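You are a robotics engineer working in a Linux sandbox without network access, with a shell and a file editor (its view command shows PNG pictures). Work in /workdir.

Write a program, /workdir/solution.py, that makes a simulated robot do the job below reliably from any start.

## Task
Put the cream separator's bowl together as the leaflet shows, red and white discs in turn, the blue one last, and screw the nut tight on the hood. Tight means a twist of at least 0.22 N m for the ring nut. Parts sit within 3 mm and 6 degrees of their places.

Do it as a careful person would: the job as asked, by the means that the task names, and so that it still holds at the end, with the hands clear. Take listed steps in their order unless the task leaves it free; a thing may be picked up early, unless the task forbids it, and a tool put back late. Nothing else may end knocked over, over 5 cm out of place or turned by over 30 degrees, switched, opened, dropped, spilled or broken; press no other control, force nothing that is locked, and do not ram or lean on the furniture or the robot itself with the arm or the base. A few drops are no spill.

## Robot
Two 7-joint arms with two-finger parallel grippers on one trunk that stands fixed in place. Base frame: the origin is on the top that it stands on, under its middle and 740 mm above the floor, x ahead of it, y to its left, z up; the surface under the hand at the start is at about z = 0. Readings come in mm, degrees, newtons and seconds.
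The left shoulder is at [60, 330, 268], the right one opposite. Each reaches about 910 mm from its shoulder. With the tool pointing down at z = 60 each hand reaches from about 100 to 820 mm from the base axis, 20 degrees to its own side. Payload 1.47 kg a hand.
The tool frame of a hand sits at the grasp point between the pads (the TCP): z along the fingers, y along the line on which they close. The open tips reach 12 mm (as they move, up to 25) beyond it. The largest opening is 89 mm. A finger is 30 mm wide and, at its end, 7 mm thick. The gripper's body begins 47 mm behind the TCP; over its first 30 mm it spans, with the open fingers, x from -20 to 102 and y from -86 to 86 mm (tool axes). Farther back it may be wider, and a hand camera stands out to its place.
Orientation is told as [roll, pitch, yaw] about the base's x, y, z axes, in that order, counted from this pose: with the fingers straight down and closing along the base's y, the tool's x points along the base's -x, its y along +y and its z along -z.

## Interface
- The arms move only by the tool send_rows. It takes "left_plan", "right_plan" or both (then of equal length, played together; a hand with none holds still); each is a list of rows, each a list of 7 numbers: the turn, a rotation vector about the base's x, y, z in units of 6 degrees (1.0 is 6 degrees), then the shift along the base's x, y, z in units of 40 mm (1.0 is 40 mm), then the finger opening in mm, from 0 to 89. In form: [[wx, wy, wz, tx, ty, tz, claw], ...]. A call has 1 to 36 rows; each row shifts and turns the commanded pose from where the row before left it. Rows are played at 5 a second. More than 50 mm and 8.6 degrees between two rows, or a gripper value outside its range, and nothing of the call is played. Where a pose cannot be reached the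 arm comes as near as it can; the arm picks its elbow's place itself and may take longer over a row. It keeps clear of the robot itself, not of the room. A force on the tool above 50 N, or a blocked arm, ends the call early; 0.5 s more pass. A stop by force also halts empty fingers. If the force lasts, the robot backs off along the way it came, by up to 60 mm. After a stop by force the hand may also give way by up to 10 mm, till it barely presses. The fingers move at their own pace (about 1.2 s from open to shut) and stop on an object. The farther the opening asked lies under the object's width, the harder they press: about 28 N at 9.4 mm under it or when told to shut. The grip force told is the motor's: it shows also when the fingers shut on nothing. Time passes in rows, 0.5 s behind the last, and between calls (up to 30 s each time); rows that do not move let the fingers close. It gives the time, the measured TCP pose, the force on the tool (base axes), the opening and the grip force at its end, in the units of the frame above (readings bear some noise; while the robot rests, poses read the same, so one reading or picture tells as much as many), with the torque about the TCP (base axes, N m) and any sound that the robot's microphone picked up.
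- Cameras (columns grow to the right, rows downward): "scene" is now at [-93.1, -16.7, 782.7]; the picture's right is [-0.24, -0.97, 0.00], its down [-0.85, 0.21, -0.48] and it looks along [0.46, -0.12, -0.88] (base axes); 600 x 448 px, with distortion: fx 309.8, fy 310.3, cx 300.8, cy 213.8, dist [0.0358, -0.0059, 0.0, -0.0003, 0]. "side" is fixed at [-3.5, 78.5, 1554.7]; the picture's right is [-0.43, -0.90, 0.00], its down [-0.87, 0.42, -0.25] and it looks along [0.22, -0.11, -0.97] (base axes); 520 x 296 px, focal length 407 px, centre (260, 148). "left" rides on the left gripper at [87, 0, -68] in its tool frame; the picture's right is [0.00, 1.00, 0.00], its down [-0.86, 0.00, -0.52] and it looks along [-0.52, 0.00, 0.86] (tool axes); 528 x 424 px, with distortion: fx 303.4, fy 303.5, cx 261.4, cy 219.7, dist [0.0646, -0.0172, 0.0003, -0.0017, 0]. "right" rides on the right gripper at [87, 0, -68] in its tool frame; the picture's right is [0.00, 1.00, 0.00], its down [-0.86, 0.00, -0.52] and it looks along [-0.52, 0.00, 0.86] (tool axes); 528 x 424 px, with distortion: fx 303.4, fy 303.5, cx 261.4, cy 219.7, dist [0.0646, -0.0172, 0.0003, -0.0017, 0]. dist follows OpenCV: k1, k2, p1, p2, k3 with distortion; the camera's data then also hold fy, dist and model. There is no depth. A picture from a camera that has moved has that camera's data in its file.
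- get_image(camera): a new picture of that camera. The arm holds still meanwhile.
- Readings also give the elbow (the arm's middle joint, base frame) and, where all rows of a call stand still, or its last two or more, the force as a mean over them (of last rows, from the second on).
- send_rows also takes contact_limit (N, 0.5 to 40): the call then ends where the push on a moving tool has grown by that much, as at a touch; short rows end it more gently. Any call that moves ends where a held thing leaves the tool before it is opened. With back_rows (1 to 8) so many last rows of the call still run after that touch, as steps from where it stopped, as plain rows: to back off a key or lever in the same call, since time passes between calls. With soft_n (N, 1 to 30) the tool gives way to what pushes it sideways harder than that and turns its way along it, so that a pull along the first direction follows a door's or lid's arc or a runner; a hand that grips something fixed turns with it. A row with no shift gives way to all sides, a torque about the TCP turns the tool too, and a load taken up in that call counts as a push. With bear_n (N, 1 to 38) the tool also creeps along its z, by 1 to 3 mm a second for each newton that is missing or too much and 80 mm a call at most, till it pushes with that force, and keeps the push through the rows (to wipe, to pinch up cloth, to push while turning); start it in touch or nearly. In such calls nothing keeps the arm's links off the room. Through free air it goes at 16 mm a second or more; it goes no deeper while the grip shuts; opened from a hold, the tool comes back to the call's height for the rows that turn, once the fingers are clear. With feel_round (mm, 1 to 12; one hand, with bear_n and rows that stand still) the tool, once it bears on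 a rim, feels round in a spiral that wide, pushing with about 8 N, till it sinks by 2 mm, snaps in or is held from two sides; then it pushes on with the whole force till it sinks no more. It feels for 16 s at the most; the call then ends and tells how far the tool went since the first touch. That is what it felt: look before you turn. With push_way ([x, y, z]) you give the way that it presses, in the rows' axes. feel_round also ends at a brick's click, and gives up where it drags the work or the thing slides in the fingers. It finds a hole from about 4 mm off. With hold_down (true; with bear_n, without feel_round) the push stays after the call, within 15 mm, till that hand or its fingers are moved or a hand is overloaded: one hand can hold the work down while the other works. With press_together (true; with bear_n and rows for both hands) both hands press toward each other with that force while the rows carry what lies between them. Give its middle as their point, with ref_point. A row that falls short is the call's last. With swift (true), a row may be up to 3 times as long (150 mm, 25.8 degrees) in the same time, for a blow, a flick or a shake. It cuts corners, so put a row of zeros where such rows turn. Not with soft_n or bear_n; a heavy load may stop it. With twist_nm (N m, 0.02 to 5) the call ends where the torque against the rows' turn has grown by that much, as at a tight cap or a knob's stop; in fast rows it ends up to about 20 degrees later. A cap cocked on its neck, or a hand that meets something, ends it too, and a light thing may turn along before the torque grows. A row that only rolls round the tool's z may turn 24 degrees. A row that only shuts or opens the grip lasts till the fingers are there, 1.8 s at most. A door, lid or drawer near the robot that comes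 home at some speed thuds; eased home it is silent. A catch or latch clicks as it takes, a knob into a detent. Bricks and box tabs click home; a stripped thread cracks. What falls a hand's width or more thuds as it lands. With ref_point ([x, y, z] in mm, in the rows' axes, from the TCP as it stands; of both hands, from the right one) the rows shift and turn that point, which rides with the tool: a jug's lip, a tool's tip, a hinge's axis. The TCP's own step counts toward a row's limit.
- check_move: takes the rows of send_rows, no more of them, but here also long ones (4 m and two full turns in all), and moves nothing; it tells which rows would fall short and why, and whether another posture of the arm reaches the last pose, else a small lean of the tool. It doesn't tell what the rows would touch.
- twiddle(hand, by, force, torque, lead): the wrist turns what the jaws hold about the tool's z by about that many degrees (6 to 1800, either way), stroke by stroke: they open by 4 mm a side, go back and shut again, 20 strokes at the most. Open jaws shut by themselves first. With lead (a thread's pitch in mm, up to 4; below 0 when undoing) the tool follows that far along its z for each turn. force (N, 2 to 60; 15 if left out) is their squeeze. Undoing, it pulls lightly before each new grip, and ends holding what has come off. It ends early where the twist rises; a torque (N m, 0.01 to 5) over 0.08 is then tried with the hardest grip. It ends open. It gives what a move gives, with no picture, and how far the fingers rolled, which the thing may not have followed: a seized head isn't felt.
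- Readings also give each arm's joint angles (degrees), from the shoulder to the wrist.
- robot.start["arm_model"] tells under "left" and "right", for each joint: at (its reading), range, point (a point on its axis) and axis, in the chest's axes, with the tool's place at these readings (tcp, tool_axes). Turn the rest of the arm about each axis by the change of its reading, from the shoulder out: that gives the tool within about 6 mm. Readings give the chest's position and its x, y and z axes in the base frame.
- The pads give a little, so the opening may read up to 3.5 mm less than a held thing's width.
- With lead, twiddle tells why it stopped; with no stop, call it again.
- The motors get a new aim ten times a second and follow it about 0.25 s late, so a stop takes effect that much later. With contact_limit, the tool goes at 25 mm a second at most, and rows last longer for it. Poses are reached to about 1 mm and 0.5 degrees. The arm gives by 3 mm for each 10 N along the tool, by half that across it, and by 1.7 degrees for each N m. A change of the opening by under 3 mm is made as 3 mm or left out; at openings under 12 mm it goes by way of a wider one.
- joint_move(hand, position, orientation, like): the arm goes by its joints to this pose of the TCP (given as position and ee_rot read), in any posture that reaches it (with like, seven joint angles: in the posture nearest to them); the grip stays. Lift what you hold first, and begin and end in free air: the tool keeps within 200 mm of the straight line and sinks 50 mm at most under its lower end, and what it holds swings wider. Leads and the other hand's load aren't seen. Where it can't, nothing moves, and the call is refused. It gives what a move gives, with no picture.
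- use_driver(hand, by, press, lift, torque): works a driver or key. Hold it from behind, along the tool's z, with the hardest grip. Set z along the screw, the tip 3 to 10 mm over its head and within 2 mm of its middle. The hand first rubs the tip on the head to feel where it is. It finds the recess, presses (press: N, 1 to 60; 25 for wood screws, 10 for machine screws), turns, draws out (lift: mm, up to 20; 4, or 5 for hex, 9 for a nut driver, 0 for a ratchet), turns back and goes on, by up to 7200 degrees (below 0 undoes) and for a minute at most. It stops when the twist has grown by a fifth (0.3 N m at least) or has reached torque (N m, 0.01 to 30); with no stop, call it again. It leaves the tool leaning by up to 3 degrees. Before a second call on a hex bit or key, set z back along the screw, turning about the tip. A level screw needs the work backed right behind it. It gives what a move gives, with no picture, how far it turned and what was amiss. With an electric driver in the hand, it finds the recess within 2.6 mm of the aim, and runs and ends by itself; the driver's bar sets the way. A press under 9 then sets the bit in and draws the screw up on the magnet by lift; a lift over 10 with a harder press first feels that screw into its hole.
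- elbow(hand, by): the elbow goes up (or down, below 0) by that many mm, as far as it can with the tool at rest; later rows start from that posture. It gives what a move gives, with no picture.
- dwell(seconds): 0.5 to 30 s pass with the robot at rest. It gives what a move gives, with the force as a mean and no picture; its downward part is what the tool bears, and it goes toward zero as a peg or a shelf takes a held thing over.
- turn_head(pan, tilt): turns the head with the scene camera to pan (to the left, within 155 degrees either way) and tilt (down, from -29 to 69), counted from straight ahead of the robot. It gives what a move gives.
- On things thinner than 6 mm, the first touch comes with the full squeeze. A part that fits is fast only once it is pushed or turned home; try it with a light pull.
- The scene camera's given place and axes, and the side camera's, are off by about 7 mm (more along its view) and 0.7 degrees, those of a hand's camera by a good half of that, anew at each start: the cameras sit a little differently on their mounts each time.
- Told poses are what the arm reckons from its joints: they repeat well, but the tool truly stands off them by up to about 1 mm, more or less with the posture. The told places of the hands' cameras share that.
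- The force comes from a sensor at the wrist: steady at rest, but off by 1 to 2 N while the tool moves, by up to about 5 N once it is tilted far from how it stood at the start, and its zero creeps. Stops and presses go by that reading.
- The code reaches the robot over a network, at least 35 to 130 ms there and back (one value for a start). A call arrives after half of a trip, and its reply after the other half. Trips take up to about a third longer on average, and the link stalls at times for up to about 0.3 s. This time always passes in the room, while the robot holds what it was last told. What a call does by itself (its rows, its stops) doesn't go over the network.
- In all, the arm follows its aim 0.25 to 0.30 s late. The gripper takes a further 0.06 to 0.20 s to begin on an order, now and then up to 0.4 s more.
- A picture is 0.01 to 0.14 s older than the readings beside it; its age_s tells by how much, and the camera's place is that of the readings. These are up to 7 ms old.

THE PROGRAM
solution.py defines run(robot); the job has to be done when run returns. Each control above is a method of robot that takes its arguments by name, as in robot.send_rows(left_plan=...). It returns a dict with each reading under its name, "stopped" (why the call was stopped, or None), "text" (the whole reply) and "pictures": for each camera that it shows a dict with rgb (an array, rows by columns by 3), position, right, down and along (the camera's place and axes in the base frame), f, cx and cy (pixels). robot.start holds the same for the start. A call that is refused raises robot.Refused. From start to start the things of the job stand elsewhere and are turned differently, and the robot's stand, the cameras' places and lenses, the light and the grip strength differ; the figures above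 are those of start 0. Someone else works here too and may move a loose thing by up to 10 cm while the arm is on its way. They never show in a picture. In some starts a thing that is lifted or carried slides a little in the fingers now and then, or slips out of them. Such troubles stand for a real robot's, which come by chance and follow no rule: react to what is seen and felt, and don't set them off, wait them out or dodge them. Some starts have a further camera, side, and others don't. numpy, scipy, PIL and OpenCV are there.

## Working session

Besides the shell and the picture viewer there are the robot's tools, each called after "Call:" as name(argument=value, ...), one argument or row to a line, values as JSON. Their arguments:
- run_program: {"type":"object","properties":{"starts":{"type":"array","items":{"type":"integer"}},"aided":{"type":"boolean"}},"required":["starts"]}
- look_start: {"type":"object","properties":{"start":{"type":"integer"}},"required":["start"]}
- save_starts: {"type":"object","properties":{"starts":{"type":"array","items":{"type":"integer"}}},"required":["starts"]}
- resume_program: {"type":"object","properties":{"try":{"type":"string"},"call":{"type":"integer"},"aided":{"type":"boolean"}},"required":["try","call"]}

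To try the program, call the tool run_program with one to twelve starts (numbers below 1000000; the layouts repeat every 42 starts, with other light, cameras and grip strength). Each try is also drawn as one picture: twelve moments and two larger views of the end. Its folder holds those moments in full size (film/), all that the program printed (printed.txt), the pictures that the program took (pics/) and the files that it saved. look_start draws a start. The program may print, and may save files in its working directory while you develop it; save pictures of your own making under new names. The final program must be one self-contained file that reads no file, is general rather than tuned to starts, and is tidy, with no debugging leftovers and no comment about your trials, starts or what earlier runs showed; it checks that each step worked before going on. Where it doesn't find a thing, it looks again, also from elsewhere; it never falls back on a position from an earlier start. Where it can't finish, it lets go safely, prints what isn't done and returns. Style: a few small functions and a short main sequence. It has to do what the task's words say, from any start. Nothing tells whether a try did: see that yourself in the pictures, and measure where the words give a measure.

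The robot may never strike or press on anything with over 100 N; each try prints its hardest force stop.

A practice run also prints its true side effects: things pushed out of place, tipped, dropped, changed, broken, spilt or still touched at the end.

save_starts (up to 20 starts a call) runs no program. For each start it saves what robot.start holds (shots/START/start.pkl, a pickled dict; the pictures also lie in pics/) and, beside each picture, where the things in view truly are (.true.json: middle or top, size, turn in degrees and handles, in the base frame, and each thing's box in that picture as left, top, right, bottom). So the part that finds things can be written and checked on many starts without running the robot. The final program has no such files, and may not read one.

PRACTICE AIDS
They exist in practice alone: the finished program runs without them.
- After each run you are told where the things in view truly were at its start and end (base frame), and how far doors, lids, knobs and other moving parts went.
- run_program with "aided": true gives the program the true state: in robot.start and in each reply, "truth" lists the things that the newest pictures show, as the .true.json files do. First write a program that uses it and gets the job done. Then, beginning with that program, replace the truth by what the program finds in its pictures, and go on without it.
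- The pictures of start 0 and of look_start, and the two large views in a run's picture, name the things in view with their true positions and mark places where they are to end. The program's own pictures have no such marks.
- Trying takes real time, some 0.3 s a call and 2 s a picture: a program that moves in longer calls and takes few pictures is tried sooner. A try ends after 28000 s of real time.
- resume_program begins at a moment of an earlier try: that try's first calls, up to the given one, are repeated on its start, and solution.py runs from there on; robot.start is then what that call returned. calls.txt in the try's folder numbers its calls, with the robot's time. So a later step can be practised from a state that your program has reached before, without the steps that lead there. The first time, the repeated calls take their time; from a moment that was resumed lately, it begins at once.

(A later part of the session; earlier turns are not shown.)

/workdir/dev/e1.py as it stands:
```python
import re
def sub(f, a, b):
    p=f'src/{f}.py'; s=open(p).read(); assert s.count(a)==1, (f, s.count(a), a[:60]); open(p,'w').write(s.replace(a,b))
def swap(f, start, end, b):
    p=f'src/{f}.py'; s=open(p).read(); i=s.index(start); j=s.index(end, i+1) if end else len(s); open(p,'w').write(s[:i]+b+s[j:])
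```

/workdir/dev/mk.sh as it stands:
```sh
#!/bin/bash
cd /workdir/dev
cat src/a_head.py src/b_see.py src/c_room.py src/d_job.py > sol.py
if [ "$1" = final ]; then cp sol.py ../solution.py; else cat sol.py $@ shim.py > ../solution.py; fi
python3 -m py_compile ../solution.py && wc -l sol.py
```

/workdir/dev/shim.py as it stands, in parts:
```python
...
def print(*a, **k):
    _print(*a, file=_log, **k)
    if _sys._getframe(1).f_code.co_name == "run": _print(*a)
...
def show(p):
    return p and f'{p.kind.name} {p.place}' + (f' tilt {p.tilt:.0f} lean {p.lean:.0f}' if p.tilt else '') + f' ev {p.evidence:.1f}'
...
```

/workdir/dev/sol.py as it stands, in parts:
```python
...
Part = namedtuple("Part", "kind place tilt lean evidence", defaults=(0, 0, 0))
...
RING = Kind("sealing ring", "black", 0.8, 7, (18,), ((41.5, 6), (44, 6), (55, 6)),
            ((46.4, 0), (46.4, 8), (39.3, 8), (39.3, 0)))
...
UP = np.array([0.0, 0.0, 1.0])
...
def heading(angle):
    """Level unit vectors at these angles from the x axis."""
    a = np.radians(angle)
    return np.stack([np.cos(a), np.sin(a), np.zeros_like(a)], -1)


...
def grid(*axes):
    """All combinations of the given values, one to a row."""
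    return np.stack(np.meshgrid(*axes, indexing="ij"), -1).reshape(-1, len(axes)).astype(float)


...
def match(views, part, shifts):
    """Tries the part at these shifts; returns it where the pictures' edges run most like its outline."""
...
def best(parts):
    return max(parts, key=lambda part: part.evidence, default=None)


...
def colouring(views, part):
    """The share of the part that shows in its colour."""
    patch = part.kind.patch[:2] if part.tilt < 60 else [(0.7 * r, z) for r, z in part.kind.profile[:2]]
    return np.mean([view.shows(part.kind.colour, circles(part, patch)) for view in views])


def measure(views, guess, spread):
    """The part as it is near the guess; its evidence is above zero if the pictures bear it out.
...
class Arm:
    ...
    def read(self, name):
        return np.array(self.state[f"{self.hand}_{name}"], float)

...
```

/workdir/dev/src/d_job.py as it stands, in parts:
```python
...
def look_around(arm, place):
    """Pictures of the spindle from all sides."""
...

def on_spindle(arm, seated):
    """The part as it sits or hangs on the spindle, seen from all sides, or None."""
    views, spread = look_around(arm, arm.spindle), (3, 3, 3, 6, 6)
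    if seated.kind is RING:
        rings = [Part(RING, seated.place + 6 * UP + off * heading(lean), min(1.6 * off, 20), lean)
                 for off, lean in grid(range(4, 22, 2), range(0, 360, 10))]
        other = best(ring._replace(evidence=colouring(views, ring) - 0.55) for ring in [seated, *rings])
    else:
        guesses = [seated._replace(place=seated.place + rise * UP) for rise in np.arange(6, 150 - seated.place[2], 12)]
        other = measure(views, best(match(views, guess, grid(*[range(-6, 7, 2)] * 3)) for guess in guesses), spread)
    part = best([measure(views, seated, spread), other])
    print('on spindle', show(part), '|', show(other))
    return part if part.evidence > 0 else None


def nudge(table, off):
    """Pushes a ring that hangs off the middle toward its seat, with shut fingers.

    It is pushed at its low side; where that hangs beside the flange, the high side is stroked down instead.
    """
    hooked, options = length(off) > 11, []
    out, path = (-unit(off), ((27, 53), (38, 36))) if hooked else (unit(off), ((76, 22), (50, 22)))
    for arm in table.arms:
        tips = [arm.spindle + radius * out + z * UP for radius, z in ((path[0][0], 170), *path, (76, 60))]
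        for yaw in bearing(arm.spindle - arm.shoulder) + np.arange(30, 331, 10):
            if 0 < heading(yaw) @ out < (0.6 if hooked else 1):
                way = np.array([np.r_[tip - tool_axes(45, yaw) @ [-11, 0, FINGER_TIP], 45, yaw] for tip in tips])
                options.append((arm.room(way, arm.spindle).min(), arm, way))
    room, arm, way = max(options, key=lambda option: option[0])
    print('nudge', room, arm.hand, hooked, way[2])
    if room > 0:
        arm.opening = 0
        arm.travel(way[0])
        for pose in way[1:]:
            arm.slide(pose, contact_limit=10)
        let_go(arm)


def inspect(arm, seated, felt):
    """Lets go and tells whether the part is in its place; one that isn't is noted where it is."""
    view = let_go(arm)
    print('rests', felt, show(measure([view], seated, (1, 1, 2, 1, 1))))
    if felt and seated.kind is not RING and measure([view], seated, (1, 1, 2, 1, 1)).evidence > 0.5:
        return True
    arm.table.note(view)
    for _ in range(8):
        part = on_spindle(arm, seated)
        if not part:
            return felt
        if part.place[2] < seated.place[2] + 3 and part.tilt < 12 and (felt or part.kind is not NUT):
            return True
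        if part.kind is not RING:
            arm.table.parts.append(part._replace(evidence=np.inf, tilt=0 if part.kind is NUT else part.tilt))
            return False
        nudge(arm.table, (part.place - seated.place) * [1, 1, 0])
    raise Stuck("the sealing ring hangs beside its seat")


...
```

```bash
cd /workdir/dev && W=330 ./lg 027_start26 | grep -B7 -A2 'force on' | cut -c1-330; for r in 025_start26; do W=330 ./lg $r | grep -B3 'force on' | cut -c1-300; done; for r in ../runs/02[567]*; do grep -B1 '^on spindle seal' $r/log.txt | grep -v '^--' | sed -E 's/.*view p[0-9]+//; s/sealing ring//g; s/ +/ /g' | paste - - ; done | grep -v ', 3[01]\]' | cut -c1-170
```

```text
[171] travel>park>follow t282 l [309.3 441.6 323.6] [0.1 -0.2 144.] F [-0.1 0.1 0.2] w 88.9 J [15 -46 -25 135 -18 89 -38] E [-108 399 504] 
[172] travel>park>follow t284 l [174.4 574.5 351.1] [0.3 0.1 -174.6] F [0.2 0.3 0.6] w 88.9 J [-6 -54 -33 129 -26 99 -26] E [-153 336 476] 
[173] travel>park>follow t285 l [174.6 574.4 350.7] [0.2 0. -174.7] F [0.1 0.1 0.4] w 88.9 J [-45 -42 -13 131 -8 90 -50] E [-58 227 521] 
[174] nudge>travel>follow t287 r [306.4 -459. 273.5] [0.3 22.7 -149.5] F [-0.5 -0.1 0.3] w 0.0 J [-18 -53 -20 153 4 67 -63] E [-141 -286 483] 
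[175] nudge>travel>follow t289 r [341.6 -283.7 194.8] [-0.5 44.9 -114.6] F [-0.4 0.1 0.] w 0.0 J [12 -51 -34 169 24 49 -93] E [-129 -401 486] 
[176] inspect>nudge>slide t296 r [342.5 -282.9 47.3] [0.2 44.9 -114.1] F [-0.5 -0.3 0.2] w 0.0 J [57 -33 -79 172 47 18 -132] E [21 -484 520] 
[177] inspect>nudge>slide t298 r [337.1 -259.1 47.7] [0.4 44.6 -114.1] F [-0.6 -6.4 1.] w 0.0 J [62 -37 -77 174 50 10 -131] E [26 -501 509] 
[178] inspect>nudge>slide t299 r [337.1 -258.9 48.7] [0.1 44.8 -114.1] F [-1. -1.9 3.3] w 0.0 J [61 -36 -77 174 50 12 -130] E [25 -498 511] stops so far: 1, the hardest at 50 N | STOP the force on the tool passed its limit at 50 N (the readings are from after the stop)
[179] nudge>let_go>slide t301 r [337. -258.7 220.] [0.3 44.8 -114.1] F [-0.4 0.4 0.2] w 0.0 J [12 -56 -26 170 27 51 -87] E [-148 -397 471] stops so far: 1, the hardest at 50 N
[180] nudge>let_go>set_fingers t302 r [337.1 -258.7 219.9] [0.3 44.8 -114.2] F [-0.4 0.3 0.] w 88.9 J [12 -56 -26 170 27 51 -87] E [-147 -397 471] stops so far: 1, the hardest at 50 N
[264] nudge>travel>follow t447 r [366.7 -278.8 195.] [-0.1 44.9 -114.3] F [-0.3 0.1 0.5] w 0.0 J [-2 -38 -15 164 46 54 -108] E [-79 -338 531] 
[265] inspect>nudge>slide t453 r [366. -278.5 46.5] [-0.2 44.9 -114.4] F [-0.4 0.2 0.4] w 0.0 J [11 -4 -23 163 80 43 -151] E [94 -345 563] 
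[266] inspect>nudge>slide t455 r [353. -256.8 47.5] [-0.2 44.9 -114.3] F [-0.6 -0.3 0.5] w 0.0 J [13 -7 -21 166 84 41 -151] E [78 -345 565] STOP CONTACT
[267] inspect>nudge>slide t456 r [353. -257.3 47.7] [-0.2 44.9 -114.5] F [-0.4 -0.5 0.5] w 0.0 J [13 -7 -21 166 84 40 -151] E [78 -345 565] stops so far: 1, the hardest at 50 N | STOP the force on the tool passed its limit at 50 N (the readings are from after the stop)
--
[387] pick>grip>slide t673 r [291. -220.4 100.4] [0.2 25.5 130.1] F [-0.5 0.3 0.6] w 16.1 J [32 -31 12 170 -28 45 113] E [-35 -377 546] stops so far: 1, the hardest at 50 N
[388] pick>grip>view p075 [('sealing ring', [339, -211, 30], 21, 6)]
last look sealing ring [337.4 -209.1 26.7] tilt 21 lean -53 ev 2.3
[389] pick>grip>slide t674 r [293. -223.8 91.3] [0.2 25.7 129.6] F [-0.8 -0.1 0.6] w 16.1 J [31 -29 12 170 -30 43 115] E [-28 -369 550] stops so far: 2, the hardest at 50 N | STOP the force on the tool passed its limit at 50 N (the readings are from after the stop)
 [('', [291.0, -57.0, 30.0], 19, 9.0)]	on spindle [289.7 -56.5 26. ] tilt 19 lean 330 ev 0.1 | [289.7 -56.5 26. ] tilt 19 lean 330 ev 0.1
 [('', [291.0, -59.0, 30.0], 21, 6.0)]	on spindle [288.5 -58.2 26. ] tilt 19 lean 320 ev 0.0 | [288.5 -58.2 26. ] tilt 19 lean 320 ev 0.0
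 [('', [340.0, -211.0, 30.0], 21, 6.0)]	on spindle [ 338.8 -210.6 26. ] tilt 20 lean 310 ev 0.2 | [ 338.8 -210.6 26. ] tilt 20 lean 310 ev 0.2
 [('', [338.0, -212.0, 30.0], 21, 7.0)]	on spindle [ 335.8 -210.3 26. ] tilt 19 lean 300 ev 0.2 | [ 335.8 -210.3 26. ] tilt 19 lean 300 ev 0.2
 [('', [337.0, -211.0, 30.0], 19, 9.0)]	on spindle [ 335.8 -210.3 26. ] tilt 19 lean 300 ev 0.2 | [ 335.8 -210.3 26. ] tilt 19 lean 300 ev 0.2
 [('', [338.0, -212.0, 30.0], 21, 7.0)]	on spindle [ 338.8 -210.6 26. ] tilt 20 lean 310 ev 0.2 | [ 338.8 -210.6 26. ] tilt 20 lean 310 ev 0.2
 [('', [338.0, -212.0, 30.0], 21, 7.0)]	on spindle [ 337. -212.2 26. ] tilt 20 lean 300 ev 0.2 | [ 337. -212.2 26. ] tilt 20 lean 300 ev 0.2
 [('', [339.0, -211.0, 30.0], 20, 7.0)]	on spindle [ 337.7 -209.3 26. ] tilt 19 lean 310 ev 0.2 | [ 337.7 -209.3 26. ] tilt 19 lean 310 ev 0.2
 [('', [339.0, -211.0, 30.0], 21, 7.0)]	on spindle [ 337.7 -209.3 26. ] tilt 19 lean 310 ev 0.2 | [ 337.7 -209.3 26. ] tilt 19 lean 310 ev 0.2
 [('', [339.0, -211.0, 30.0], 20, 6.0)]	on spindle [ 337.7 -209.3 26. ] tilt 19 lean 310 ev 0.2 | [ 337.7 -209.3 26. ] tilt 19 lean 310 ev 0.2
 [('', [339.0, -211.0, 30.0], 21, 6.0)]	on spindle [ 337.7 -209.3 26. ] tilt 19 lean 310 ev 0.2 | [ 337.7 -209.3 26. ] tilt 19 lean 310 ev 0.2
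 [('', [339.0, -211.0, 30.0], 20, 7.0)]	on spindle [ 337.7 -209.3 26. ] tilt 19 lean 310 ev 0.2 | [ 337.7 -209.3 26. ] tilt 19 lean 310 ev 0.2
 [('', [338.0, -211.0, 30.0], 21, 7.0)]	on spindle [ 337.7 -209.3 26. ] tilt 19 lean 310 ev 0.2 | [ 337.7 -209.3 26. ] tilt 19 lean 310 ev 0.2
 [('', [338.0, -211.0, 30.0], 20, 7.0)]	on spindle [ 337.7 -209.3 26. ] tilt 19 lean 310 ev 0.2 | [ 337.7 -209.3 26. ] tilt 19 lean 310 ev 0.2
 [('', [339.0, -102.0, 31.0], 12, 15.0)]	on spindle [ 337.6 -102.8 26. ] tilt 13 lean 340 ev 0.3 | [ 337.6 -102.8 26. ] tilt 13 lean 340 ev 0.3
 [('', [331.0, -104.0, 31.0], 9, 19.0)]	on spindle [ 329.4 -104. 26. ] tilt 6 lean 260 ev 0.3 | [ 329.4 -104. 26. ] tilt 6 lean 260 ev 0.3
 [('', [330.0, -99.0, 24.0], 0, 20.0)]	on spindle [ 330.1 -100. 20. ] ev 0.2 | [ 330.1 -100. 20. ] ev 0.2
 [('', [340.0, 8.0, 30.0], 18, 7.0)]	on spindle [339.6 6.7 26. ] tilt 19 lean 40 ev 0.3 | [339.6 6.7 26. ] tilt 19 lean 40 ev 0.3
 [('', [339.0, 11.0, 30.0], 20, 4.0)]	on spindle [338.1 8.1 26. ] tilt 19 lean 50 ev 0.3 | [338.1 8.1 26. ] tilt 19 lean 50 ev 0.3
 [('', [339.0, 11.0, 30.0], 20, 4.0)]	on spindle [338.1 8.1 26. ] tilt 19 lean 50 ev 0.3 | [338.1 8.1 26. ] tilt 19 lean 50 ev 0.3
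 [('', [339.0, 11.0, 30.0], 21, 3.0)]	on spindle [338.1 8.1 26. ] tilt 19 lean 50 ev 0.2 | [338.1 8.1 26. ] tilt 19 lean 50 ev 0.2
 [('', [338.0, 12.0, 30.0], 21, 3.0)]	on spindle [338.1 8.1 26. ] tilt 19 lean 50 ev 0.3 | [338.1 8.1 26. ] tilt 19 lean 50 ev 0.3
 [('', [338.0, 11.0, 30.0], 21, 4.0)]	on spindle [337.4 11.1 26. ] tilt 20 lean 60 ev 0.2 | [337.4 11.1 26. ] tilt 20 lean 60 ev 0.2
 [('', [338.0, 12.0, 30.0], 21, 3.0)]	on spindle [338.1 8.1 26. ] tilt 19 lean 50 ev 0.3 | [338.1 8.1 26. ] tilt 19 lean 50 ev 0.3
 [('', [338.0, 11.0, 30.0], 20, 4.0)]	on spindle [338.1 8.1 26. ] tilt 19 lean 50 ev 0.3 | [338.1 8.1 26. ] tilt 19 lean 50 ev 0.3
 [('', [338.0, 11.0, 30.0], 21, 4.0)]	on spindle [338.1 8.1 26. ] tilt 19 lean 50 ev 0.2 | [338.1 8.1 26. ] tilt 19 lean 50 ev 0.2
 [('', [338.0, 11.0, 30.0], 20, 4.0)]	on spindle [338.1 8.1 26. ] tilt 19 lean 50 ev 0.3 | [338.1 8.1 26. ] tilt 19 lean 50 ev 0.3
 [('', [338.0, 11.0, 30.0], 19, 5.0)]	on spindle [338.1 8.1 26. ] tilt 19 lean 50 ev 0.3 | [338.1 8.1 26. ] tilt 19 lean 50 ev 0.3
 [('', [339.0, 11.0, 30.0], 21, 3.0)]	on spindle [338.1 8.1 26. ] tilt 19 lean 50 ev 0.3 | [338.1 8.1 26. ] tilt 19 lean 50 ev 0.3
 [('', [268.0, -51.0, 31.0], 15, 12.0)]	on spindle [269.5 -50.4 26. ] tilt 16 lean 180 ev 0.4 | [269.5 -50.4 26. ] tilt 16 lean 180 ev 0.4
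 [('', [268.0, -51.0, 30.0], 17, 11.0)]	on spindle [267.6 -52.5 26. ] tilt 19 lean 190 ev 0.4 | [267.6 -52.5 26. ] tilt 19 lean 190 ev 0.4
 [('', [271.0, -50.0, 31.0], 11, 16.0)]	on spindle [271.5 -50.4 26. ] tilt 13 lean 180 ev 0.4 | [271.5 -50.4 26. ] tilt 13 lean 180 ev 0.4
 [('', [273.0, -50.0, 31.0], 10, 17.0)]	on spindle [271.5 -50.4 26. ] tilt 13 lean 180 ev 0.4 | [271.5 -50.4 26. ] tilt 13 lean 180 ev 0.4
 [('', [277.0, -50.0, 31.0], 9, 18.0)]	on spindle [275.5 -50.4 26. ] tilt 6 lean 180 ev 0.3 | [275.5 -50.4 26. ] tilt 6 lean 180 ev 0.3
 [('', [281.0, -50.0, 24.0], 0, 20.0)]	on spindle [279. -50.3 24.3] ev 0.5 | [279.5 -50.4 20. ] ev 0.3
 [('', [281.0, -50.0, 24.0], 0, 20.0)]	on spindle [279.5 -50.4 20. ] ev 0.3 | [279.5 -50.4 20. ] ev 0.3
 [('', [330.0, -200.0, 24.0], 0, 20.0)]	on spindle [ 329.9 -199.9 21.1] ev 3.3 | [ 329.9 -200. 20. ] ev 0.2
 [('', [330.0, 0.0, 24.0], 0, 20.0)]	on spindle [330.4 -1. 21.5] ev 1.9 | [330.6 -1.1 20. ] ev 0.3
 [('', [339.0, -209.0, 30.0], 18, 13.0)]	on spindle [ 337.5 -209.1 26. ] tilt 19 lean 310 ev 0.4 | [ 337.5 -209.1 26. ] tilt 19 lean 310 ev 0.4
 [('', [324.0, -197.0, 31.0], 10, 17.0)]	on spindle [ 324.1 -197.8 26. ] tilt 10 lean 160 ev 0.4 | [ 324.1 -197.8 26. ] tilt 10 lean 160 ev 0.4
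 [('', [331.0, -200.0, 24.0], 0, 20.0)]	on spindle [ 329.8 -200. 23.6] ev 1.5 | [ 329.8 -199.9 20. ] ev 0.2
 [('', [330.0, -199.0, 24.0], 0, 20.0)]	on spindle [ 329.7 -199.8 23.2] ev 1.1 | [ 329.8 -199.9 20. ] ev 0.2
 [('', [330.0, -201.0, 24.0], 0, 20.0)]	on spindle [ 329.7 -200. 24.2] ev 1.0 | [ 329.8 -199.9 20. ] ev 0.2
 [('', [330.0, -200.0, 24.0], 0, 20.0)]	on spindle [ 329.9 -200. 23.6] ev 0.4 | [ 329.8 -199.9 20. ] ev 0.2
 [('', [329.0, -200.0, 24.0], 0, 20.0)]	on spindle [ 329.7 -199.9 23. ] ev 2.7 | [ 329.8 -199.9 20. ] ev 0.2
 [('', [331.0, -200.0, 24.0], 0, 20.0)]	on spindle [ 329.9 -200.1 22.8] ev 0.8 | [ 329.8 -199.9 20. ] ev 0.2
 [('', [334.0, -151.0, 31.0], 9, 17.0)]	on spindle [ 333.6 -150.2 26. ] tilt 6 lean 0 ev 0.4 | [ 333.6 -150.2 26. ] tilt 6 lean 0 ev 0.4
 [('', [329.0, -150.0, 24.0], 0, 20.0)]	on spindle [ 329.6 -150.2 20. ] ev 0.3 | [ 329.6 -150.2 20. ] ev 0.3
 [('', [339.0, 5.0, 31.0], 14, 11.0)]	on spindle [337.4 3. 26. ] tilt 13 lean 30 ev 0.3 | [337.4 3. 26. ] tilt 13 lean 30 ev 0.3
 [('', [329.0, 0.0, 24.0], 0, 20.0)]	on spindle [330.3 -1. 21.6] ev 1.7 | [330.5 -1. 20. ] ev 0.3
```

```bash
cd /workdir/dev && cat > ed.py <<'EOF'
from e1 import *
swap('d_job','def on_spindle(','def nudge(','''def on_spindle(arm, seated):
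    """The part as it sits or hangs on the spindle, seen from all sides, or None."""
    views = look_around(arm, arm.spindle)
    if seated.kind is RING:     # its outline is much like the base's, so its colour decides
        askew = [Part(RING, seated.place + 6 * UP + off * heading(lean), min(1.6 * off, 20), lean)
                 for off, lean in grid(range(4, 22, 2), range(0, 360, 10))]
        part = best(ring._replace(evidence=colouring(views, ring) - 0.55) for ring in [seated, *askew])
    else:
        higher = [match(views, seated._replace(place=seated.place + rise * UP), grid(*[range(-6, 7, 2)] * 3))
                  for rise in np.arange(6, 150 - seated.place[2], 12)]
        part = best(measure(views, guess, (3, 3, 3, 6, 6)) for guess in (seated, best(higher)))
    print('on spindle', show(part))
    return part if part.evidence > 0 else None


''')
sub('d_job','((76, 22), (50, 22))','((76, 23), (53, 23))')
EOF
python3 ed.py && ./mk.sh
```

```text
1034 sol.py
```

Call:
run_program(
  starts=[24,25,26,27,28,29,0,2],
  aided=true,
)

```text
start 24: the program ran to its end; ended at 787 s after 355 calls; force stops 0; side effects: none; picture: runs/028_start24/film.png
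truly, at the start (base frame, mm): sealing ring middle [121.0, -102.0, 4.0], turned -123.0 degrees; disc carrier middle [144.0, 181.0, 42.0], turned -164.0 degrees; ribbed disc middle [470.0, 197.0, 13.0], turned 3.0 degrees; smooth disc middle [177.0, -279.0, 13.0], turned -108.0 degrees; ribbed disc middle [351.0, -390.0, 13.0], turned 171.0 degrees; smooth disc middle [259.0, 103.0, 13.0], turned 53.0 degrees; ribbed disc middle [266.0, 353.0, 13.0], turned 77.0 degrees; smooth disc middle [231.0, -399.0, 13.0], turned -171.0 degrees; cream disc middle [408.0, 396.0, 18.0], turned -109.0 degrees; bowl hood middle [379.0, -524.0, 52.0], turned 81.0 degrees; ring nut middle [263.0, -252.0, 8.0], turned -177.0 degrees; separator leaflet middle [495.0, -91.0, 133.0], turned -80.0 degrees
truly, at the end (base frame, mm): sealing ring middle [280.0, -50.0, 24.0], turned -33.0 degrees; disc carrier middle [280.0, -50.0, 76.0], turned -165.0 degrees; ribbed disc middle [280.0, -50.0, 71.0], turned -138.0 degrees; smooth disc middle [280.0, -51.0, 79.0], turned -73.0 degrees; ribbed disc middle [280.0, -50.0, 87.0], turned -105.0 degrees; smooth disc middle [280.0, -50.0, 63.0], turned 43.0 degrees; ribbed disc middle [281.0, -50.0, 55.0], turned 13.0 degrees; smooth disc middle [280.0, -50.0, 95.0], turned -96.0 degrees; cream disc middle [280.0, -51.0, 107.0], turned -180.0 degrees; bowl hood middle [280.0, -50.0, 80.0], turned 164.0 degrees; ring nut middle [280.0, -50.0, 140.0], turned 104.0 degrees

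start 25: the program ran to its end; ended at 763 s after 344 calls; force stops 0; side effects: none; picture: runs/028_start25/film.png
truly, at the start (base frame, mm): sealing ring middle [291.0, 227.0, 4.0], turned 110.0 degrees; disc carrier middle [265.0, 351.0, 42.0], turned 91.0 degrees; ribbed disc middle [222.0, 486.0, 13.0], turned 28.0 degrees; smooth disc middle [424.0, -7.0, 13.0], turned 1.0 degrees; ribbed disc middle [442.0, -277.0, 13.0], turned -115.0 degrees; smooth disc middle [601.0, 284.0, 13.0], turned 6.0 degrees; ribbed disc middle [299.0, 629.0, 13.0], turned 168.0 degrees; smooth disc middle [261.0, -383.0, 13.0], turned -106.0 degrees; cream disc middle [543.0, 546.0, 18.0], turned 154.0 degrees; bowl hood middle [305.0, -170.0, 52.0], turned 10.0 degrees; ring nut middle [368.0, -82.0, 8.0], turned -174.0 degrees; separator leaflet middle [641.0, -7.0, 133.0], turned -83.0 degrees
truly, at the end (base frame, mm): sealing ring middle [330.0, 100.0, 24.0], turned 65.0 degrees; disc carrier middle [330.0, 100.0, 76.0], turned 45.0 degrees; ribbed disc middle [330.0, 100.0, 55.0], turned -56.0 degrees; smooth disc middle [330.0, 100.0, 63.0], turned 20.0 degrees; ribbed disc middle [330.0, 99.0, 87.0], turned -66.0 degrees; smooth disc middle [329.0, 100.0, 79.0], turned -59.0 degrees; ribbed disc middle [329.0, 100.0, 71.0], turned 76.0 degrees; smooth disc middle [330.0, 100.0, 95.0], turned -33.0 degrees; cream disc middle [330.0, 100.0, 107.0], turned 90.0 degrees; bowl hood middle [329.0, 100.0, 80.0], turned 35.0 degrees; ring nut middle [330.0, 100.0, 140.0], turned 113.0 degrees

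start 26: the program ran to its end; ended at 909 s after 450 calls; force stops 0; side effects: none; picture: runs/028_start26/film.png
truly, at the start (base frame, mm): sealing ring middle [296.0, -95.0, 4.0], turned 129.0 degrees; disc carrier middle [374.0, 49.0, 42.0], turned -79.0 degrees; ribbed disc middle [504.0, 139.0, 13.0], turned 15.0 degrees; smooth disc middle [242.0, -402.0, 13.0], turned 132.0 degrees; ribbed disc middle [394.0, -502.0, 13.0], turned -91.0 degrees; smooth disc middle [452.0, -145.0, 13.0], turned 86.0 degrees; ribbed disc middle [385.0, 225.0, 13.0], turned -145.0 degrees; smooth disc middle [346.0, -628.0, 13.0], turned -59.0 degrees; cream disc middle [244.0, 146.0, 18.0], turned -65.0 degrees; bowl hood middle [180.0, -624.0, 52.0], turned 2.0 degrees; ring nut middle [484.0, -250.0, 8.0], turned -86.0 degrees; separator leaflet middle [654.0, -211.0, 133.0], turned -92.0 degrees
truly, at the end (base frame, mm): sealing ring middle [330.0, -200.0, 24.0], turned 149.0 degrees; disc carrier middle [330.0, -200.0, 76.0], turned -100.0 degrees; ribbed disc middle [330.0, -201.0, 71.0], turned -25.0 degrees; smooth disc middle [330.0, -200.0, 79.0], turned 179.0 degrees; ribbed disc middle [330.0, -201.0, 55.0], turned -39.0 degrees; smooth disc middle [330.0, -200.0, 95.0], turned 106.0 degrees; ribbed disc middle [330.0, -200.0, 87.0], turned 170.0 degrees; smooth disc middle [330.0, -200.0, 63.0], turned 13.0 degrees; cream disc middle [330.0, -200.0, 107.0], turned -131.0 degrees; bowl hood middle [330.0, -200.0, 80.0], turned 96.0 degrees; ring nut middle [330.0, -200.0, 140.0], turned 169.0 degrees

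start 27: the program ran to its end; ended at 773 s after 358 calls; force stops 0; side effects: none; picture: runs/028_start27/film.png
truly, at the start (base frame, mm): sealing ring middle [271.0, -47.0, 4.0], turned 43.0 degrees; disc carrier middle [458.0, -171.0, 42.0], turned -30.0 degrees; ribbed disc middle [289.0, 115.0, 13.0], turned -6.0 degrees; smooth disc middle [424.0, -517.0, 13.0], turned -88.0 degrees; ribbed disc middle [111.0, -186.0, 13.0], turned -123.0 degrees; smooth disc middle [403.0, 29.0, 13.0], turned -135.0 degrees; ribbed disc middle [348.0, 282.0, 13.0], turned -164.0 degrees; smooth disc middle [281.0, -453.0, 13.0], turned 9.0 degrees; cream disc middle [528.0, 202.0, 18.0], turned 89.0 degrees; bowl hood middle [419.0, -300.0, 52.0], turned -28.0 degrees; ring nut middle [311.0, -292.0, 8.0], turned 42.0 degrees; separator leaflet middle [659.0, -180.0, 133.0], turned -91.0 degrees
truly, at the end (base frame, mm): sealing ring middle [330.0, -150.0, 24.0], turned 49.0 degrees; disc carrier middle [330.0, -150.0, 76.0], turned -73.0 degrees; ribbed disc middle [329.0, -150.0, 55.0], turned 10.0 degrees; smooth disc middle [330.0, -150.0, 95.0], turned -86.0 degrees; ribbed disc middle [330.0, -149.0, 87.0], turned 145.0 degrees; smooth disc middle [330.0, -150.0, 63.0], turned -120.0 degrees; ribbed disc middle [330.0, -150.0, 71.0], turned -179.0 degrees; smooth disc middle [330.0, -150.0, 79.0], turned 16.0 degrees; cream disc middle [330.0, -150.0, 107.0], turned 65.0 degrees; bowl hood middle [330.0, -150.0, 80.0], turned -40.0 degrees; ring nut middle [330.0, -150.0, 140.0], turned 36.0 degrees

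start 28: the program ran to its end; ended at 837 s after 394 calls; force stops 0; side effects: none; picture: runs/028_start28/film.png
truly, at the start (base frame, mm): sealing ring middle [166.0, 16.0, 4.0], turned -117.0 degrees; disc carrier middle [353.0, 56.0, 42.0], turned -169.0 degrees; ribbed disc middle [392.0, 180.0, 13.0], turned -120.0 degrees; smooth disc middle [166.0, -399.0, 13.0], turned 134.0 degrees; ribbed disc middle [238.0, -234.0, 13.0], turned -14.0 degrees; smooth disc middle [597.0, 163.0, 13.0], turned -17.0 degrees; ribbed disc middle [175.0, 153.0, 13.0], turned 11.0 degrees; smooth disc middle [283.0, -557.0, 13.0], turned -114.0 degrees; cream disc middle [521.0, 345.0, 18.0], turned -133.0 degrees; bowl hood middle [413.0, -445.0, 52.0], turned -111.0 degrees; ring nut middle [395.0, -218.0, 8.0], turned 59.0 degrees; separator leaflet middle [616.0, -180.0, 133.0], turned -96.0 degrees
truly, at the end (base frame, mm): sealing ring middle [330.0, -100.0, 24.0], turned -172.0 degrees; disc carrier middle [330.0, -100.0, 76.0], turned 171.0 degrees; ribbed disc middle [331.0, -100.0, 71.0], turned -154.0 degrees; smooth disc middle [330.0, -100.0, 95.0], turned -154.0 degrees; ribbed disc middle [330.0, -100.0, 87.0], turned -48.0 degrees; smooth disc middle [330.0, -99.0, 63.0], turned -58.0 degrees; ribbed disc middle [330.0, -100.0, 55.0], turned 13.0 degrees; smooth disc middle [331.0, -100.0, 79.0], turned -28.0 degrees; cream disc middle [331.0, -100.0, 107.0], turned 167.0 degrees; bowl hood middle [330.0, -100.0, 80.0], turned -53.0 degrees; ring nut middle [330.0, -100.0, 140.0], turned 22.0 degrees

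start 29: the program ran to its end; ended at 727 s after 314 calls; force stops 0; side effects: none; picture: runs/028_start29/film.png
truly, at the start (base frame, mm): sealing ring middle [165.0, 63.0, 4.0], turned -152.0 degrees; disc carrier middle [466.0, 97.0, 42.0], turned 171.0 degrees; ribbed disc middle [297.0, 149.0, 13.0], turned -138.0 degrees; smooth disc middle [258.0, -263.0, 13.0], turned -172.0 degrees; ribbed disc middle [468.0, -365.0, 13.0], turned -105.0 degrees; smooth disc middle [409.0, 303.0, 13.0], turned -129.0 degrees; ribbed disc middle [282.0, 458.0, 13.0], turned 157.0 degrees; smooth disc middle [198.0, -452.0, 13.0], turned -16.0 degrees; cream disc middle [454.0, 414.0, 18.0], turned 15.0 degrees; bowl hood middle [444.0, -139.0, 52.0], turned 164.0 degrees; ring nut middle [342.0, -275.0, 8.0], turned 54.0 degrees; separator leaflet middle [638.0, 54.0, 133.0], turned -94.0 degrees
truly, at the end (base frame, mm): sealing ring middle [330.0, 0.0, 24.0], turned -173.0 degrees; disc carrier middle [330.0, 0.0, 76.0], turned 151.0 degrees; ribbed disc middle [330.0, 0.0, 55.0], turned -153.0 degrees; smooth disc middle [330.0, 0.0, 95.0], turned -141.0 degrees; smooth disc middle [330.0, -1.0, 63.0], turned -175.0 degrees; ribbed disc middle [331.0, -1.0, 71.0], turned 77.0 degrees; smooth disc middle [330.0, -1.0, 79.0], turned 79.0 degrees; cream disc middle [330.0, -1.0, 107.0], turned -49.0 degrees; bowl hood middle [331.0, 0.0, 80.0], turned -174.0 degrees; ring nut middle [330.0, 0.0, 140.0], turned -33.0 degrees

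start 0: the program ran to its end; ended at 886 s after 409 calls; force stops 0; side effects: none; picture: runs/028_start0/film.png
truly, at the start (base frame, mm): sealing ring middle [162.0, -162.0, 4.0], turned -108.0 degrees; disc carrier middle [448.0, -25.0, 42.0], turned -82.0 degrees; ribbed disc middle [222.0, -6.0, 13.0], turned -114.0 degrees; smooth disc middle [135.0, -455.0, 13.0], turned 30.0 degrees; ribbed disc middle [286.0, -374.0, 13.0], turned 72.0 degrees; smooth disc middle [421.0, 179.0, 13.0], turned 148.0 degrees; ribbed disc middle [278.0, 112.0, 13.0], turned -128.0 degrees; smooth disc middle [315.0, -539.0, 13.0], turned -64.0 degrees; cream disc middle [585.0, 213.0, 18.0], turned -146.0 degrees; bowl hood middle [434.0, -313.0, 52.0], turned 82.0 degrees; ring nut middle [503.0, -178.0, 8.0], turned 122.0 degrees; separator leaflet middle [648.0, -210.0, 133.0], turned -88.0 degrees
truly, at the end (base frame, mm): sealing ring middle [329.0, -200.0, 24.0], turned 12.0 degrees; disc carrier middle [330.0, -200.0, 76.0], turned -95.0 degrees; ribbed disc middle [330.0, -200.0, 55.0], turned -156.0 degrees; smooth disc middle [331.0, -200.0, 95.0], turned -172.0 degrees; ribbed disc middle [330.0, -201.0, 71.0], turned 118.0 degrees; smooth disc middle [331.0, -200.0, 79.0], turned 109.0 degrees; ribbed disc middle [330.0, -200.0, 87.0], turned -145.0 degrees; smooth disc middle [330.0, -200.0, 63.0], turned 0.0 degrees; cream disc middle [330.0, -201.0, 107.0], turned 163.0 degrees; bowl hood middle [331.0, -200.0, 80.0], turned 104.0 degrees; ring nut middle [330.0, -200.0, 140.0], turned -109.0 degrees

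start 2: the program ran to its end; ended at 806 s after 379 calls; force stops 0; side effects: none; picture: runs/028_start2/film.png
truly, at the start (base frame, mm): sealing ring middle [145.0, -4.0, 4.0], turned 65.0 degrees; disc carrier middle [365.0, 96.0, 42.0], turned 150.0 degrees; ribbed disc middle [255.0, 147.0, 13.0], turned -98.0 degrees; smooth disc middle [212.0, -174.0, 13.0], turned 77.0 degrees; ribbed disc middle [417.0, -333.0, 13.0], turned -171.0 degrees; smooth disc middle [501.0, 253.0, 13.0], turned -94.0 degrees; ribbed disc middle [136.0, 174.0, 13.0], turned -123.0 degrees; smooth disc middle [44.0, -167.0, 13.0], turned 157.0 degrees; cream disc middle [367.0, 289.0, 18.0], turned 79.0 degrees; bowl hood middle [346.0, -205.0, 52.0], turned -117.0 degrees; ring nut middle [321.0, -363.0, 8.0], turned 58.0 degrees; separator leaflet middle [578.0, -94.0, 133.0], turned -88.0 degrees
truly, at the end (base frame, mm): sealing ring middle [280.0, -50.0, 24.0], turned 1.0 degrees; disc carrier middle [280.0, -50.0, 76.0], turned 128.0 degrees; ribbed disc middle [280.0, -50.0, 55.0], turned -115.0 degrees; smooth disc middle [280.0, -50.0, 95.0], turned 82.0 degrees; ribbed disc middle [280.0, -50.0, 87.0], turned -89.0 degrees; smooth disc middle [280.0, -50.0, 79.0], turned -144.0 degrees; ribbed disc middle [279.0, -50.0, 71.0], turned -79.0 degrees; smooth disc middle [279.0, -50.0, 63.0], turned 173.0 degrees; cream disc middle [279.0, -50.0, 107.0], turned 22.0 degrees; bowl hood middle [280.0, -50.0, 80.0], turned -88.0 degrees; ring nut middle [280.0, -50.0, 140.0], turned 28.0 degrees
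```

```bash
cd /workdir/dev; ./sm $(cd ../runs; ls -d 028_*)
```

```text
== 028_start0: 13 plans, 1 unflips, lowers 1 1 1 1 1 1 1 1 1 1 1, torque 1/4
[230] pick>grip>set_fingers t414 r [136.6 -459.2 55.1] [-0.1 -26.4 120.9] w 18.1 STOP the held thing left the tool
[283] pick>lift>slide t510 r [134.2 -454.9 58.7] [-0.2 -26.7 120.6] w 17.7 STOP the held thing left the tool
== 028_start2: 11 plans, 0 unflips, lowers 1 1 1 1 1 1 1 1 1 1 1, torque 1/4
[298] pick>travel>follow t525 l [213.9 -169.3 201.] [-0.2 0.1 117.1] w 88.8 row 7 (row 7: the arm would meet the other arm; short by 5.0 mm and 0.0 degrees)
== 028_start24: 11 plans, 0 unflips, lowers 1 1 1 1 1 1 1 1 1 1 1, torque 1/4
== 028_start25: 11 plans, 1 unflips, lowers 1 1 1 1 1 1 1 1 1 1 1, torque 1/4
== 028_start26: 15 plans, 1 unflips, lowers 1 1 1 1 1 1 1 1 1 1 1, torque 1/4
[89] pick>lift>slide t147 l [338.2 -91.9 110.4] [0.5 45.1 79.3] w 0.0 STOP the held thing left the tool
[355] pick>lift>slide t613 l [244.4 146.1 164.1] [0. -0.1 135.] w 17.9 STOP the held thing left the tool
== 028_start27: 12 plans, 0 unflips, lowers 1 1 1 1 1 1 2 1 1 1 1, torque 1/4
set down [349.7 -10.3 29. 0. 210.4] 28.623354872821984
== 028_start28: 12 plans, 1 unflips, lowers 1 1 1 1 1 1 1 1 1 1 1, torque 1/4
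last look disc carrier [354. 53.9 0.] ev -inf
== 028_start29: 11 plans, 0 unflips, lowers 1 1 1 1 1 1 1 1 1 1 1, torque 1/4
```

```bash
cd /workdir/dev && W=260 ./lg 028_start0 | sed -n '/^\[221\]/,/^\[300\]/p' | grep -v 'follow t' | sed -E 's/ E \[[^]]*\]//' | cut -c1-220
```

```text
[221] inspect>let_go>slide t397 r [325.3 -202.2 220.5] [0. -15. -154.3] F [-0.2 0.2 0.] w 47.7 J [16 -21 8 137 3 79 -3] 
[222] inspect>let_go>set_fingers t399 r [325.3 -202.1 220.3] [0. -15. -154.3] F [0. 0.2 0.] w 88.7 J [16 -21 8 137 3 79 -3] 
[223] inspect>let_go>view p049 [('ribbed disc', [330, -201, 71], 0, 58), ('smooth disc', [330, -200, 63], 0, 50)]
rests True red disc [329.2 -200.4 57.2] ev 2.4
plan white disc [132.9 -452.4 0.] ev 5.0 [(20, 'right', -27, 121), (2, 'right', 27, 1), (-68, 'right', -15, 121)]
[226] pick>look_closely>view p050 [('smooth disc', [135, -455, 13], 0, 0)]
seen white disc [134.3 -455.1 0.] ev 3.9
[227] pick>grip>slide t409 r [146.7 -476.4 95.1] [0.2 -27.2 120.5] F [-0.1 0.3 -0.2] w 50.0 J [-29 -27 -32 162 -13 70 12] 
[228] pick>grip>view p051 [('smooth disc', [135, -455, 13], 0, 0)]
last look white disc [134.5 -454.4 0.] ev 4.9
[229] pick>grip>slide t412 r [134.9 -456.2 51.1] [-0.2 -26.9 120.7] F [-0.2 0.3 -0.3] w 50.0 J [-29 -23 -34 169 -14 59 11] 
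[230] pick>grip>set_fingers t414 r [136.6 -459.2 55.1] [-0.1 -26.4 120.9] F [0.1 0.2 1.2] w 18.1 J [-30 -24 -34 169 -15 60 12] STOP the held thing left the tool
[231] let_go>release>set_fingers t415 r [136.6 -459.2 55.] [-0.1 -26.4 120.9] F [-0.2 0.3 -0.6] w 48.1 J [-30 -24 -34 169 -14 60 12] 
[232] pick>let_go>slide t417 r [136.5 -458.6 219.9] [-0.1 -26.3 120.9] F [-0.3 0.3 -0.5] w 48.1 J [-32 -46 -22 152 -9 98 16] 
[233] pick>let_go>set_fingers t419 r [136.6 -458.8 219.8] [-0.1 -26.4 120.9] F [-0.2 0.3 -0.4] w 88.7 J [-32 -46 -23 152 -9 98 16] 
[234] pick>let_go>view p052 [('smooth disc', [134, -454, 13], 0, 0)]
plan white disc [419.7 178.8 0.] ev 4.2 [(27, 'left', 0, 157), (25, 'right', 0, 235), (23, 'left', -15, 157)]
[239] pick>look_closely>view p053 [('smooth disc', [421, 179, 13], 0, 0)]
seen white disc [420.4 179.8 0.] ev 4.6
[240] pick>grip>slide t434 l [419.7 180.1 91.1] [0. 0.1 157.3] F [0.1 -0.2 0.] w 50.0 J [-11 -2 34 144 2 37 -2] 
[241] pick>grip>view p054 [('smooth disc', [421, 179, 13], 0, 0)]
last look white disc [419.8 179.8 0.] ev 4.1
[242] pick>grip>slide t437 l [420.1 180.5 46.1] [0. 0.1 157.2] F [-0.1 -0.5 0.3] w 50.0 J [-10 6 32 146 -7 29 5] 
[243] pick>grip>set_fingers t439 l [420.1 180.5 46.1] [0. 0.1 157.3] F [-0.2 -0.6 0.7] w 31.5 J [-10 6 32 146 -7 29 5] 
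[244] pick>lift>slide t440 l [419.8 180.5 54.4] [0. 0.1 157.2] F [-0.1 -0.3 -0.1] w 31.5 J [-11 5 33 146 -5 30 4] 
[245] pick>lift>slide t442 l [419.8 180.7 211.4] [0. 0.1 157.3] F [-0.1 -0.3 -0.2] w 31.5 J [-12 -17 32 134 10 60 -9] 
[248] put_on>centre>view p055 [('smooth disc', [330, -200, 178], 0, 165), ('smooth disc', [330, -200, 63], 0, 50)]
in hand [0. 0. 0.]
[249] put_on>lower>slide t447 l [329.9 -199.2 212.4] [-0.1 0. 116.8] F [-0.4 -0.2 -0.2] w 31.5 J [27 33 48 86 -26 73 15] 
[250] put_on>lower>slide t452 l [330.2 -199.2 112.4] [-0.1 0. 117.4] F [0. -0.5 0.4] w 31.5 J [28 39 44 94 -30 60 19] STOP CONTACT
[251] let_go>release>set_fingers t454 l [330.2 -199.2 112.3] [-0.1 0. 117.4] F [0. -0.7 -0.1] w 48.5 J [28 39 44 94 -30 60 19] 
[252] inspect>let_go>slide t455 l [329.7 -198.5 219.9] [-0.1 0. 117.4] F [0.1 -0.2 -0.3] w 48.5 J [28 32 47 85 -24 73 15] 
[253] inspect>let_go>set_fingers t457 l [329.7 -198.5 219.8] [-0.1 0. 117.4] F [-0.2 -0.3 -0.1] w 88.3 J [28 32 47 85 -24 73 15] 
[254] inspect>let_go>view p056 [('smooth disc', [331, -200, 79], 0, 66), ('smooth disc', [330, -200, 63], 0, 50)]
rests True white disc [330.3 -199.3 65.7] ev 2.3
plan red disc [276.5 111.7 0.] ev 4.0 [(27, 'left', 0, 135), (26, 'right', 0, 244), (23, 'left', -15, 135)]
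[257] pick>look_closely>view p057 [('ribbed disc', [278, 112, 13], 0, 0)]
seen red disc [277.2 111.8 0.] ev 4.5
[258] pick>grip>slide t466 l [277.3 112. 91.9] [0. 0. 134.8] F [0.2 -0.4 0.4] w 50.4 J [5 -23 43 159 24 41 -18] 
[259] pick>grip>view p058 [('ribbed disc', [278, 112, 13], 0, 0)]
last look red disc [277.3 112.3 0.] ev 4.2
[260] pick>grip>slide t469 l [277.1 111.9 45.6] [0.2 -0.4 134.7] F [0. -0.3 0.2] w 50.4 J [0 -11 48 161 19 28 -14] 
[261] pick>grip>set_fingers t470 l [277. 112.1 45.6] [0.2 -0.4 134.7] F [-0.1 -0.4 0.4] w 31.5 J [0 -11 48 161 19 28 -14] 
[262] pick>lift>slide t472 l [277.4 112.1 54.3] [-0.2 -0.5 134.8] F [0. -0.4 0.] w 31.5 J [1 -14 48 161 20 31 -14] 
[263] pick>lift>slide t474 l [277.3 112.2 210.3] [0.2 0. 134.8] F [-0.2 -0.1 -0.1] w 31.5 J [7 -38 33 148 22 67 -20] 
[266] put_on>centre>view p059 [('ribbed disc', [330, -200, 178], 0, 164), ('smooth disc', [330, -200, 63], 0, 50)]
in hand [-0.2 0.4 0.]
[267] put_on>lower>slide t479 l [329.3 -198.7 210.9] [-0.2 -0.1 116.8] F [-0.1 0. 0.2] w 31.5 J [26 34 50 86 -27 73 16] 
[268] put_on>lower>slide t483 l [329.8 -199. 119.7] [0.2 0.2 116.9] F [0.2 -0.5 0.8] w 31.5 J [27 39 46 93 -31 61 19] STOP CONTACT
[269] let_go>release>set_fingers t484 l [329.8 -199. 119.6] [0.2 0.2 116.9] F [0.4 -0.2 0.] w 47.7 J [27 39 46 93 -31 61 19] 
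[270] inspect>let_go>slide t486 l [330.1 -199.3 220.1] [0.2 0.2 116.9] F [0. 0.1 -0.1] w 47.7 J [27 33 49 85 -25 73 15] 
[271] inspect>let_go>set_fingers t488 l [330.1 -199.3 219.9] [0.2 0.2 116.9] F [-0.1 -0.3 0.] w 88.7 J [27 33 49 85 -25 73 15] 
[272] inspect>let_go>view p060 [('ribbed disc', [330, -200, 87], 0, 74), ('smooth disc', [330, -200, 63], 0, 50)]
rests True red disc [329.8 -199.1 73.3] ev 1.8
plan white disc [134. -454.7 0.] ev 2.1 [(20, 'right', -27, 121), (2, 'right', 27, 1), (-5, 'right', -15, 121)]
[278] pick>look_closely>view p061 [('smooth disc', [134, -454, 13], 0, 0)]
seen white disc [134.1 -454.4 0.] ev 3.8
[279] pick>grip>slide t504 r [146.9 -475.5 95.5] [-0.1 -27.5 120.9] F [0.1 0.6 -0.3] w 49.6 J [-29 -27 -32 162 -12 70 12] 
[280] pick>grip>view p062 [('smooth disc', [134, -454, 13], 0, 0)]
last look white disc [134.3 -453.8 0.] ev 4.8
[281] pick>grip>slide t507 r [134.5 -454.8 51.1] [-0.1 -26.8 120.9] F [0.1 0.5 -0.4] w 49.6 J [-30 -24 -34 169 -14 59 12] 
[282] pick>grip>set_fingers t509 r [134.7 -454.9 51.2] [-0.1 -26.8 120.6] F [0.3 0.6 0.1] w 31.5 J [-30 -24 -34 169 -14 59 12] 
[283] pick>lift>slide t510 r [134.2 -454.9 58.7] [-0.2 -26.7 120.6] F [0.1 0.5 -0.5] w 17.7 J [-30 -26 -33 169 -15 61 12] STOP the held thing left the tool
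[284] let_go>release>set_fingers t511 r [134.2 -454.9 58.6] [-0.1 -26.8 120.6] F [0.1 0.5 -0.6] w 47.7 J [-30 -26 -33 169 -15 61 12] 
[285] pick>let_go>slide t514 r [133.9 -454.7 220.3] [-0.1 -26.7 120.7] F [0.2 0.5 -0.6] w 47.7 J [-32 -46 -22 152 -9 98 16] 
[286] pick>let_go>set_fingers t515 r [134. -454.7 220.2] [-0.1 -26.7 120.6] F [0.1 0.5 -0.5] w 88.3 J [-32 -46 -22 152 -9 98 16] 
[287] pick>let_go>view p063 [('smooth disc', [122, -454, 13], 0, 0)]
[290] survey>glance>head_view p064 
[293] find>survey>view p065 []
[296] find>survey>view p066 []
[299] find>survey>view p067 []
```

```bash
cd /workdir/dev && cat > t_grips.py <<'EOF'
import re,glob,collections,sys
C=collections.defaultdict(list)
for f in sorted(glob.glob('../runs/0*/log.txt')):
    if f[8:11]<sys.argv[1]: continue
    L=open(f).read().split('\n'); kind=None
    for i,l in enumerate(L):
        m=re.match(r'plan (\D+) \[',l)
        if m: kind=m[1].replace('red ','').replace('white ','')
        if 'pick>grip>set_fingers' in l:
            v=re.findall(r'\[([^]]*)\]',l); pitch=round(float(v[2].split()[1])/3)*3
            nxt=[]
            for k in L[i:]:
                if 'release' in k: break
                nxt.append(k)
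            lost=[j for j,k in enumerate(nxt) if 'left the tool' in k]
            C[kind,pitch].append(f'{f[8:-8]}@{lost[0]}' if lost else '')
for k,v in sorted(C.items()): print(k,len(v),[x for x in v if x])
EOF
python3 t_grips.py 014; W=260 ./lg 028_start0 | sed -n '/^\[310\]/,/^\[335\]/p' | grep -v 'follow t' | sed -E 's/ E \[[^]]*\]//' | cut -c1-220
```

```text
('blue disc', -15) 2 []
('blue disc', -9) 11 []
('blue disc', 0) 35 ['018_start3@3', '028_start26@2']
('blue disc', 27) 2 []
('disc', -27) 28 ['018_start14@5', '028_start0@0', '028_start0@1']
('disc', -15) 29 ['018_start7@1', '021_start9@2']
('disc', -6) 1 []
('disc', 0) 149 ['018_start1@2', '021_start10@3']
('disc', 3) 1 []
('disc', 15) 4 ['021_start15@3']
('disc', 27) 4 []
('disc carrier', -27) 3 []
('disc carrier', -15) 7 ['024_start24@2']
('disc carrier', 0) 88 []
('disc carrier', 15) 1 []
('disc carrier', 18) 1 []
('disc carrier', 63) 1 []
('hood', -15) 2 []
('hood', 0) 34 []
('hood', 48) 1 []
('ring nut', -27) 4 []
('ring nut', -15) 3 []
('ring nut', 0) 47 ['018_start6@2', '019_start12@3', '019_start14@2', '019_start14@4', '019_start14@3']
('ring nut', 6) 2 []
('sealing ring', 24) 2 []
('sealing ring', 27) 2 []
('sealing ring', 36) 1 []
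('sealing ring', 45) 56 ['018_start12@2', '028_start26@2']
[310] find>survey>view p069 [('ring nut', [503, -178, 8], 0, 0)]
[313] find>survey>view p070 []
plan white disc [120.6 -452.9 0.] ev 1.4 [(-6, 'right', 27, -24), (-10, 'right', -27, 96), (-73, 'right', -15, 116)]
[322] pick>look_closely>view p071 [('smooth disc', [122, -454, 13], 0, 0)]
seen white disc [121.5 -453.3 0.] ev 4.4
[323] pick>grip>slide t584 r [143.4 -463. 96.3] [-0.2 26.7 -23.8] F [0.1 0.3 -0.7] w 49.6 J [-53 -30 9 167 -6 68 161] 
[324] pick>grip>view p072 [('smooth disc', [122, -454, 13], 0, 0)]
last look white disc [121.7 -453.4 0.] ev 3.5
[325] pick>grip>slide t587 r [123.1 -454.1 50.2] [-0.1 27. -23.7] F [0.2 0.5 -0.6] w 49.6 J [-55 -25 8 174 -9 56 162] 
[326] pick>grip>set_fingers t588 r [123.2 -454.2 50.4] [-0.1 27. -23.7] F [0.4 0.5 0.2] w 30.8 J [-55 -25 8 174 -9 56 162] 
[327] pick>lift>slide t590 r [123.3 -454.6 57.5] [-0.1 27. -23.7] F [-0.1 0.5 -0.8] w 30.8 J [-54 -27 8 173 -8 59 162] 
[328] pick>lift>slide t592 r [123.2 -453.3 216.5] [-0.1 27. -23.7] F [0.1 0.3 -0.6] w 30.8 J [-52 -48 6 156 -7 96 155] 
[333] put_on>centre>view p073 [('ribbed disc', [330, -200, 87], 0, 74), ('smooth disc', [330, -200, 63], 0, 50)]
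in hand [-0.4 0.3 0.]
[334] put_on>lower>slide t602 r [327.8 -198.4 216.5] [0.4 27.3 145.9] F [0.3 -0.1 0.] w 30.8 J [15 -46 26 159 -9 54 75] 
[335] put_on>lower>slide t606 r [328.5 -199.1 132.] [-0.1 27.2 145.7] F [0.3 0. 0.9] w 30.8 J [12 -36 32 168 -12 37 84] STOP CONTACT
```

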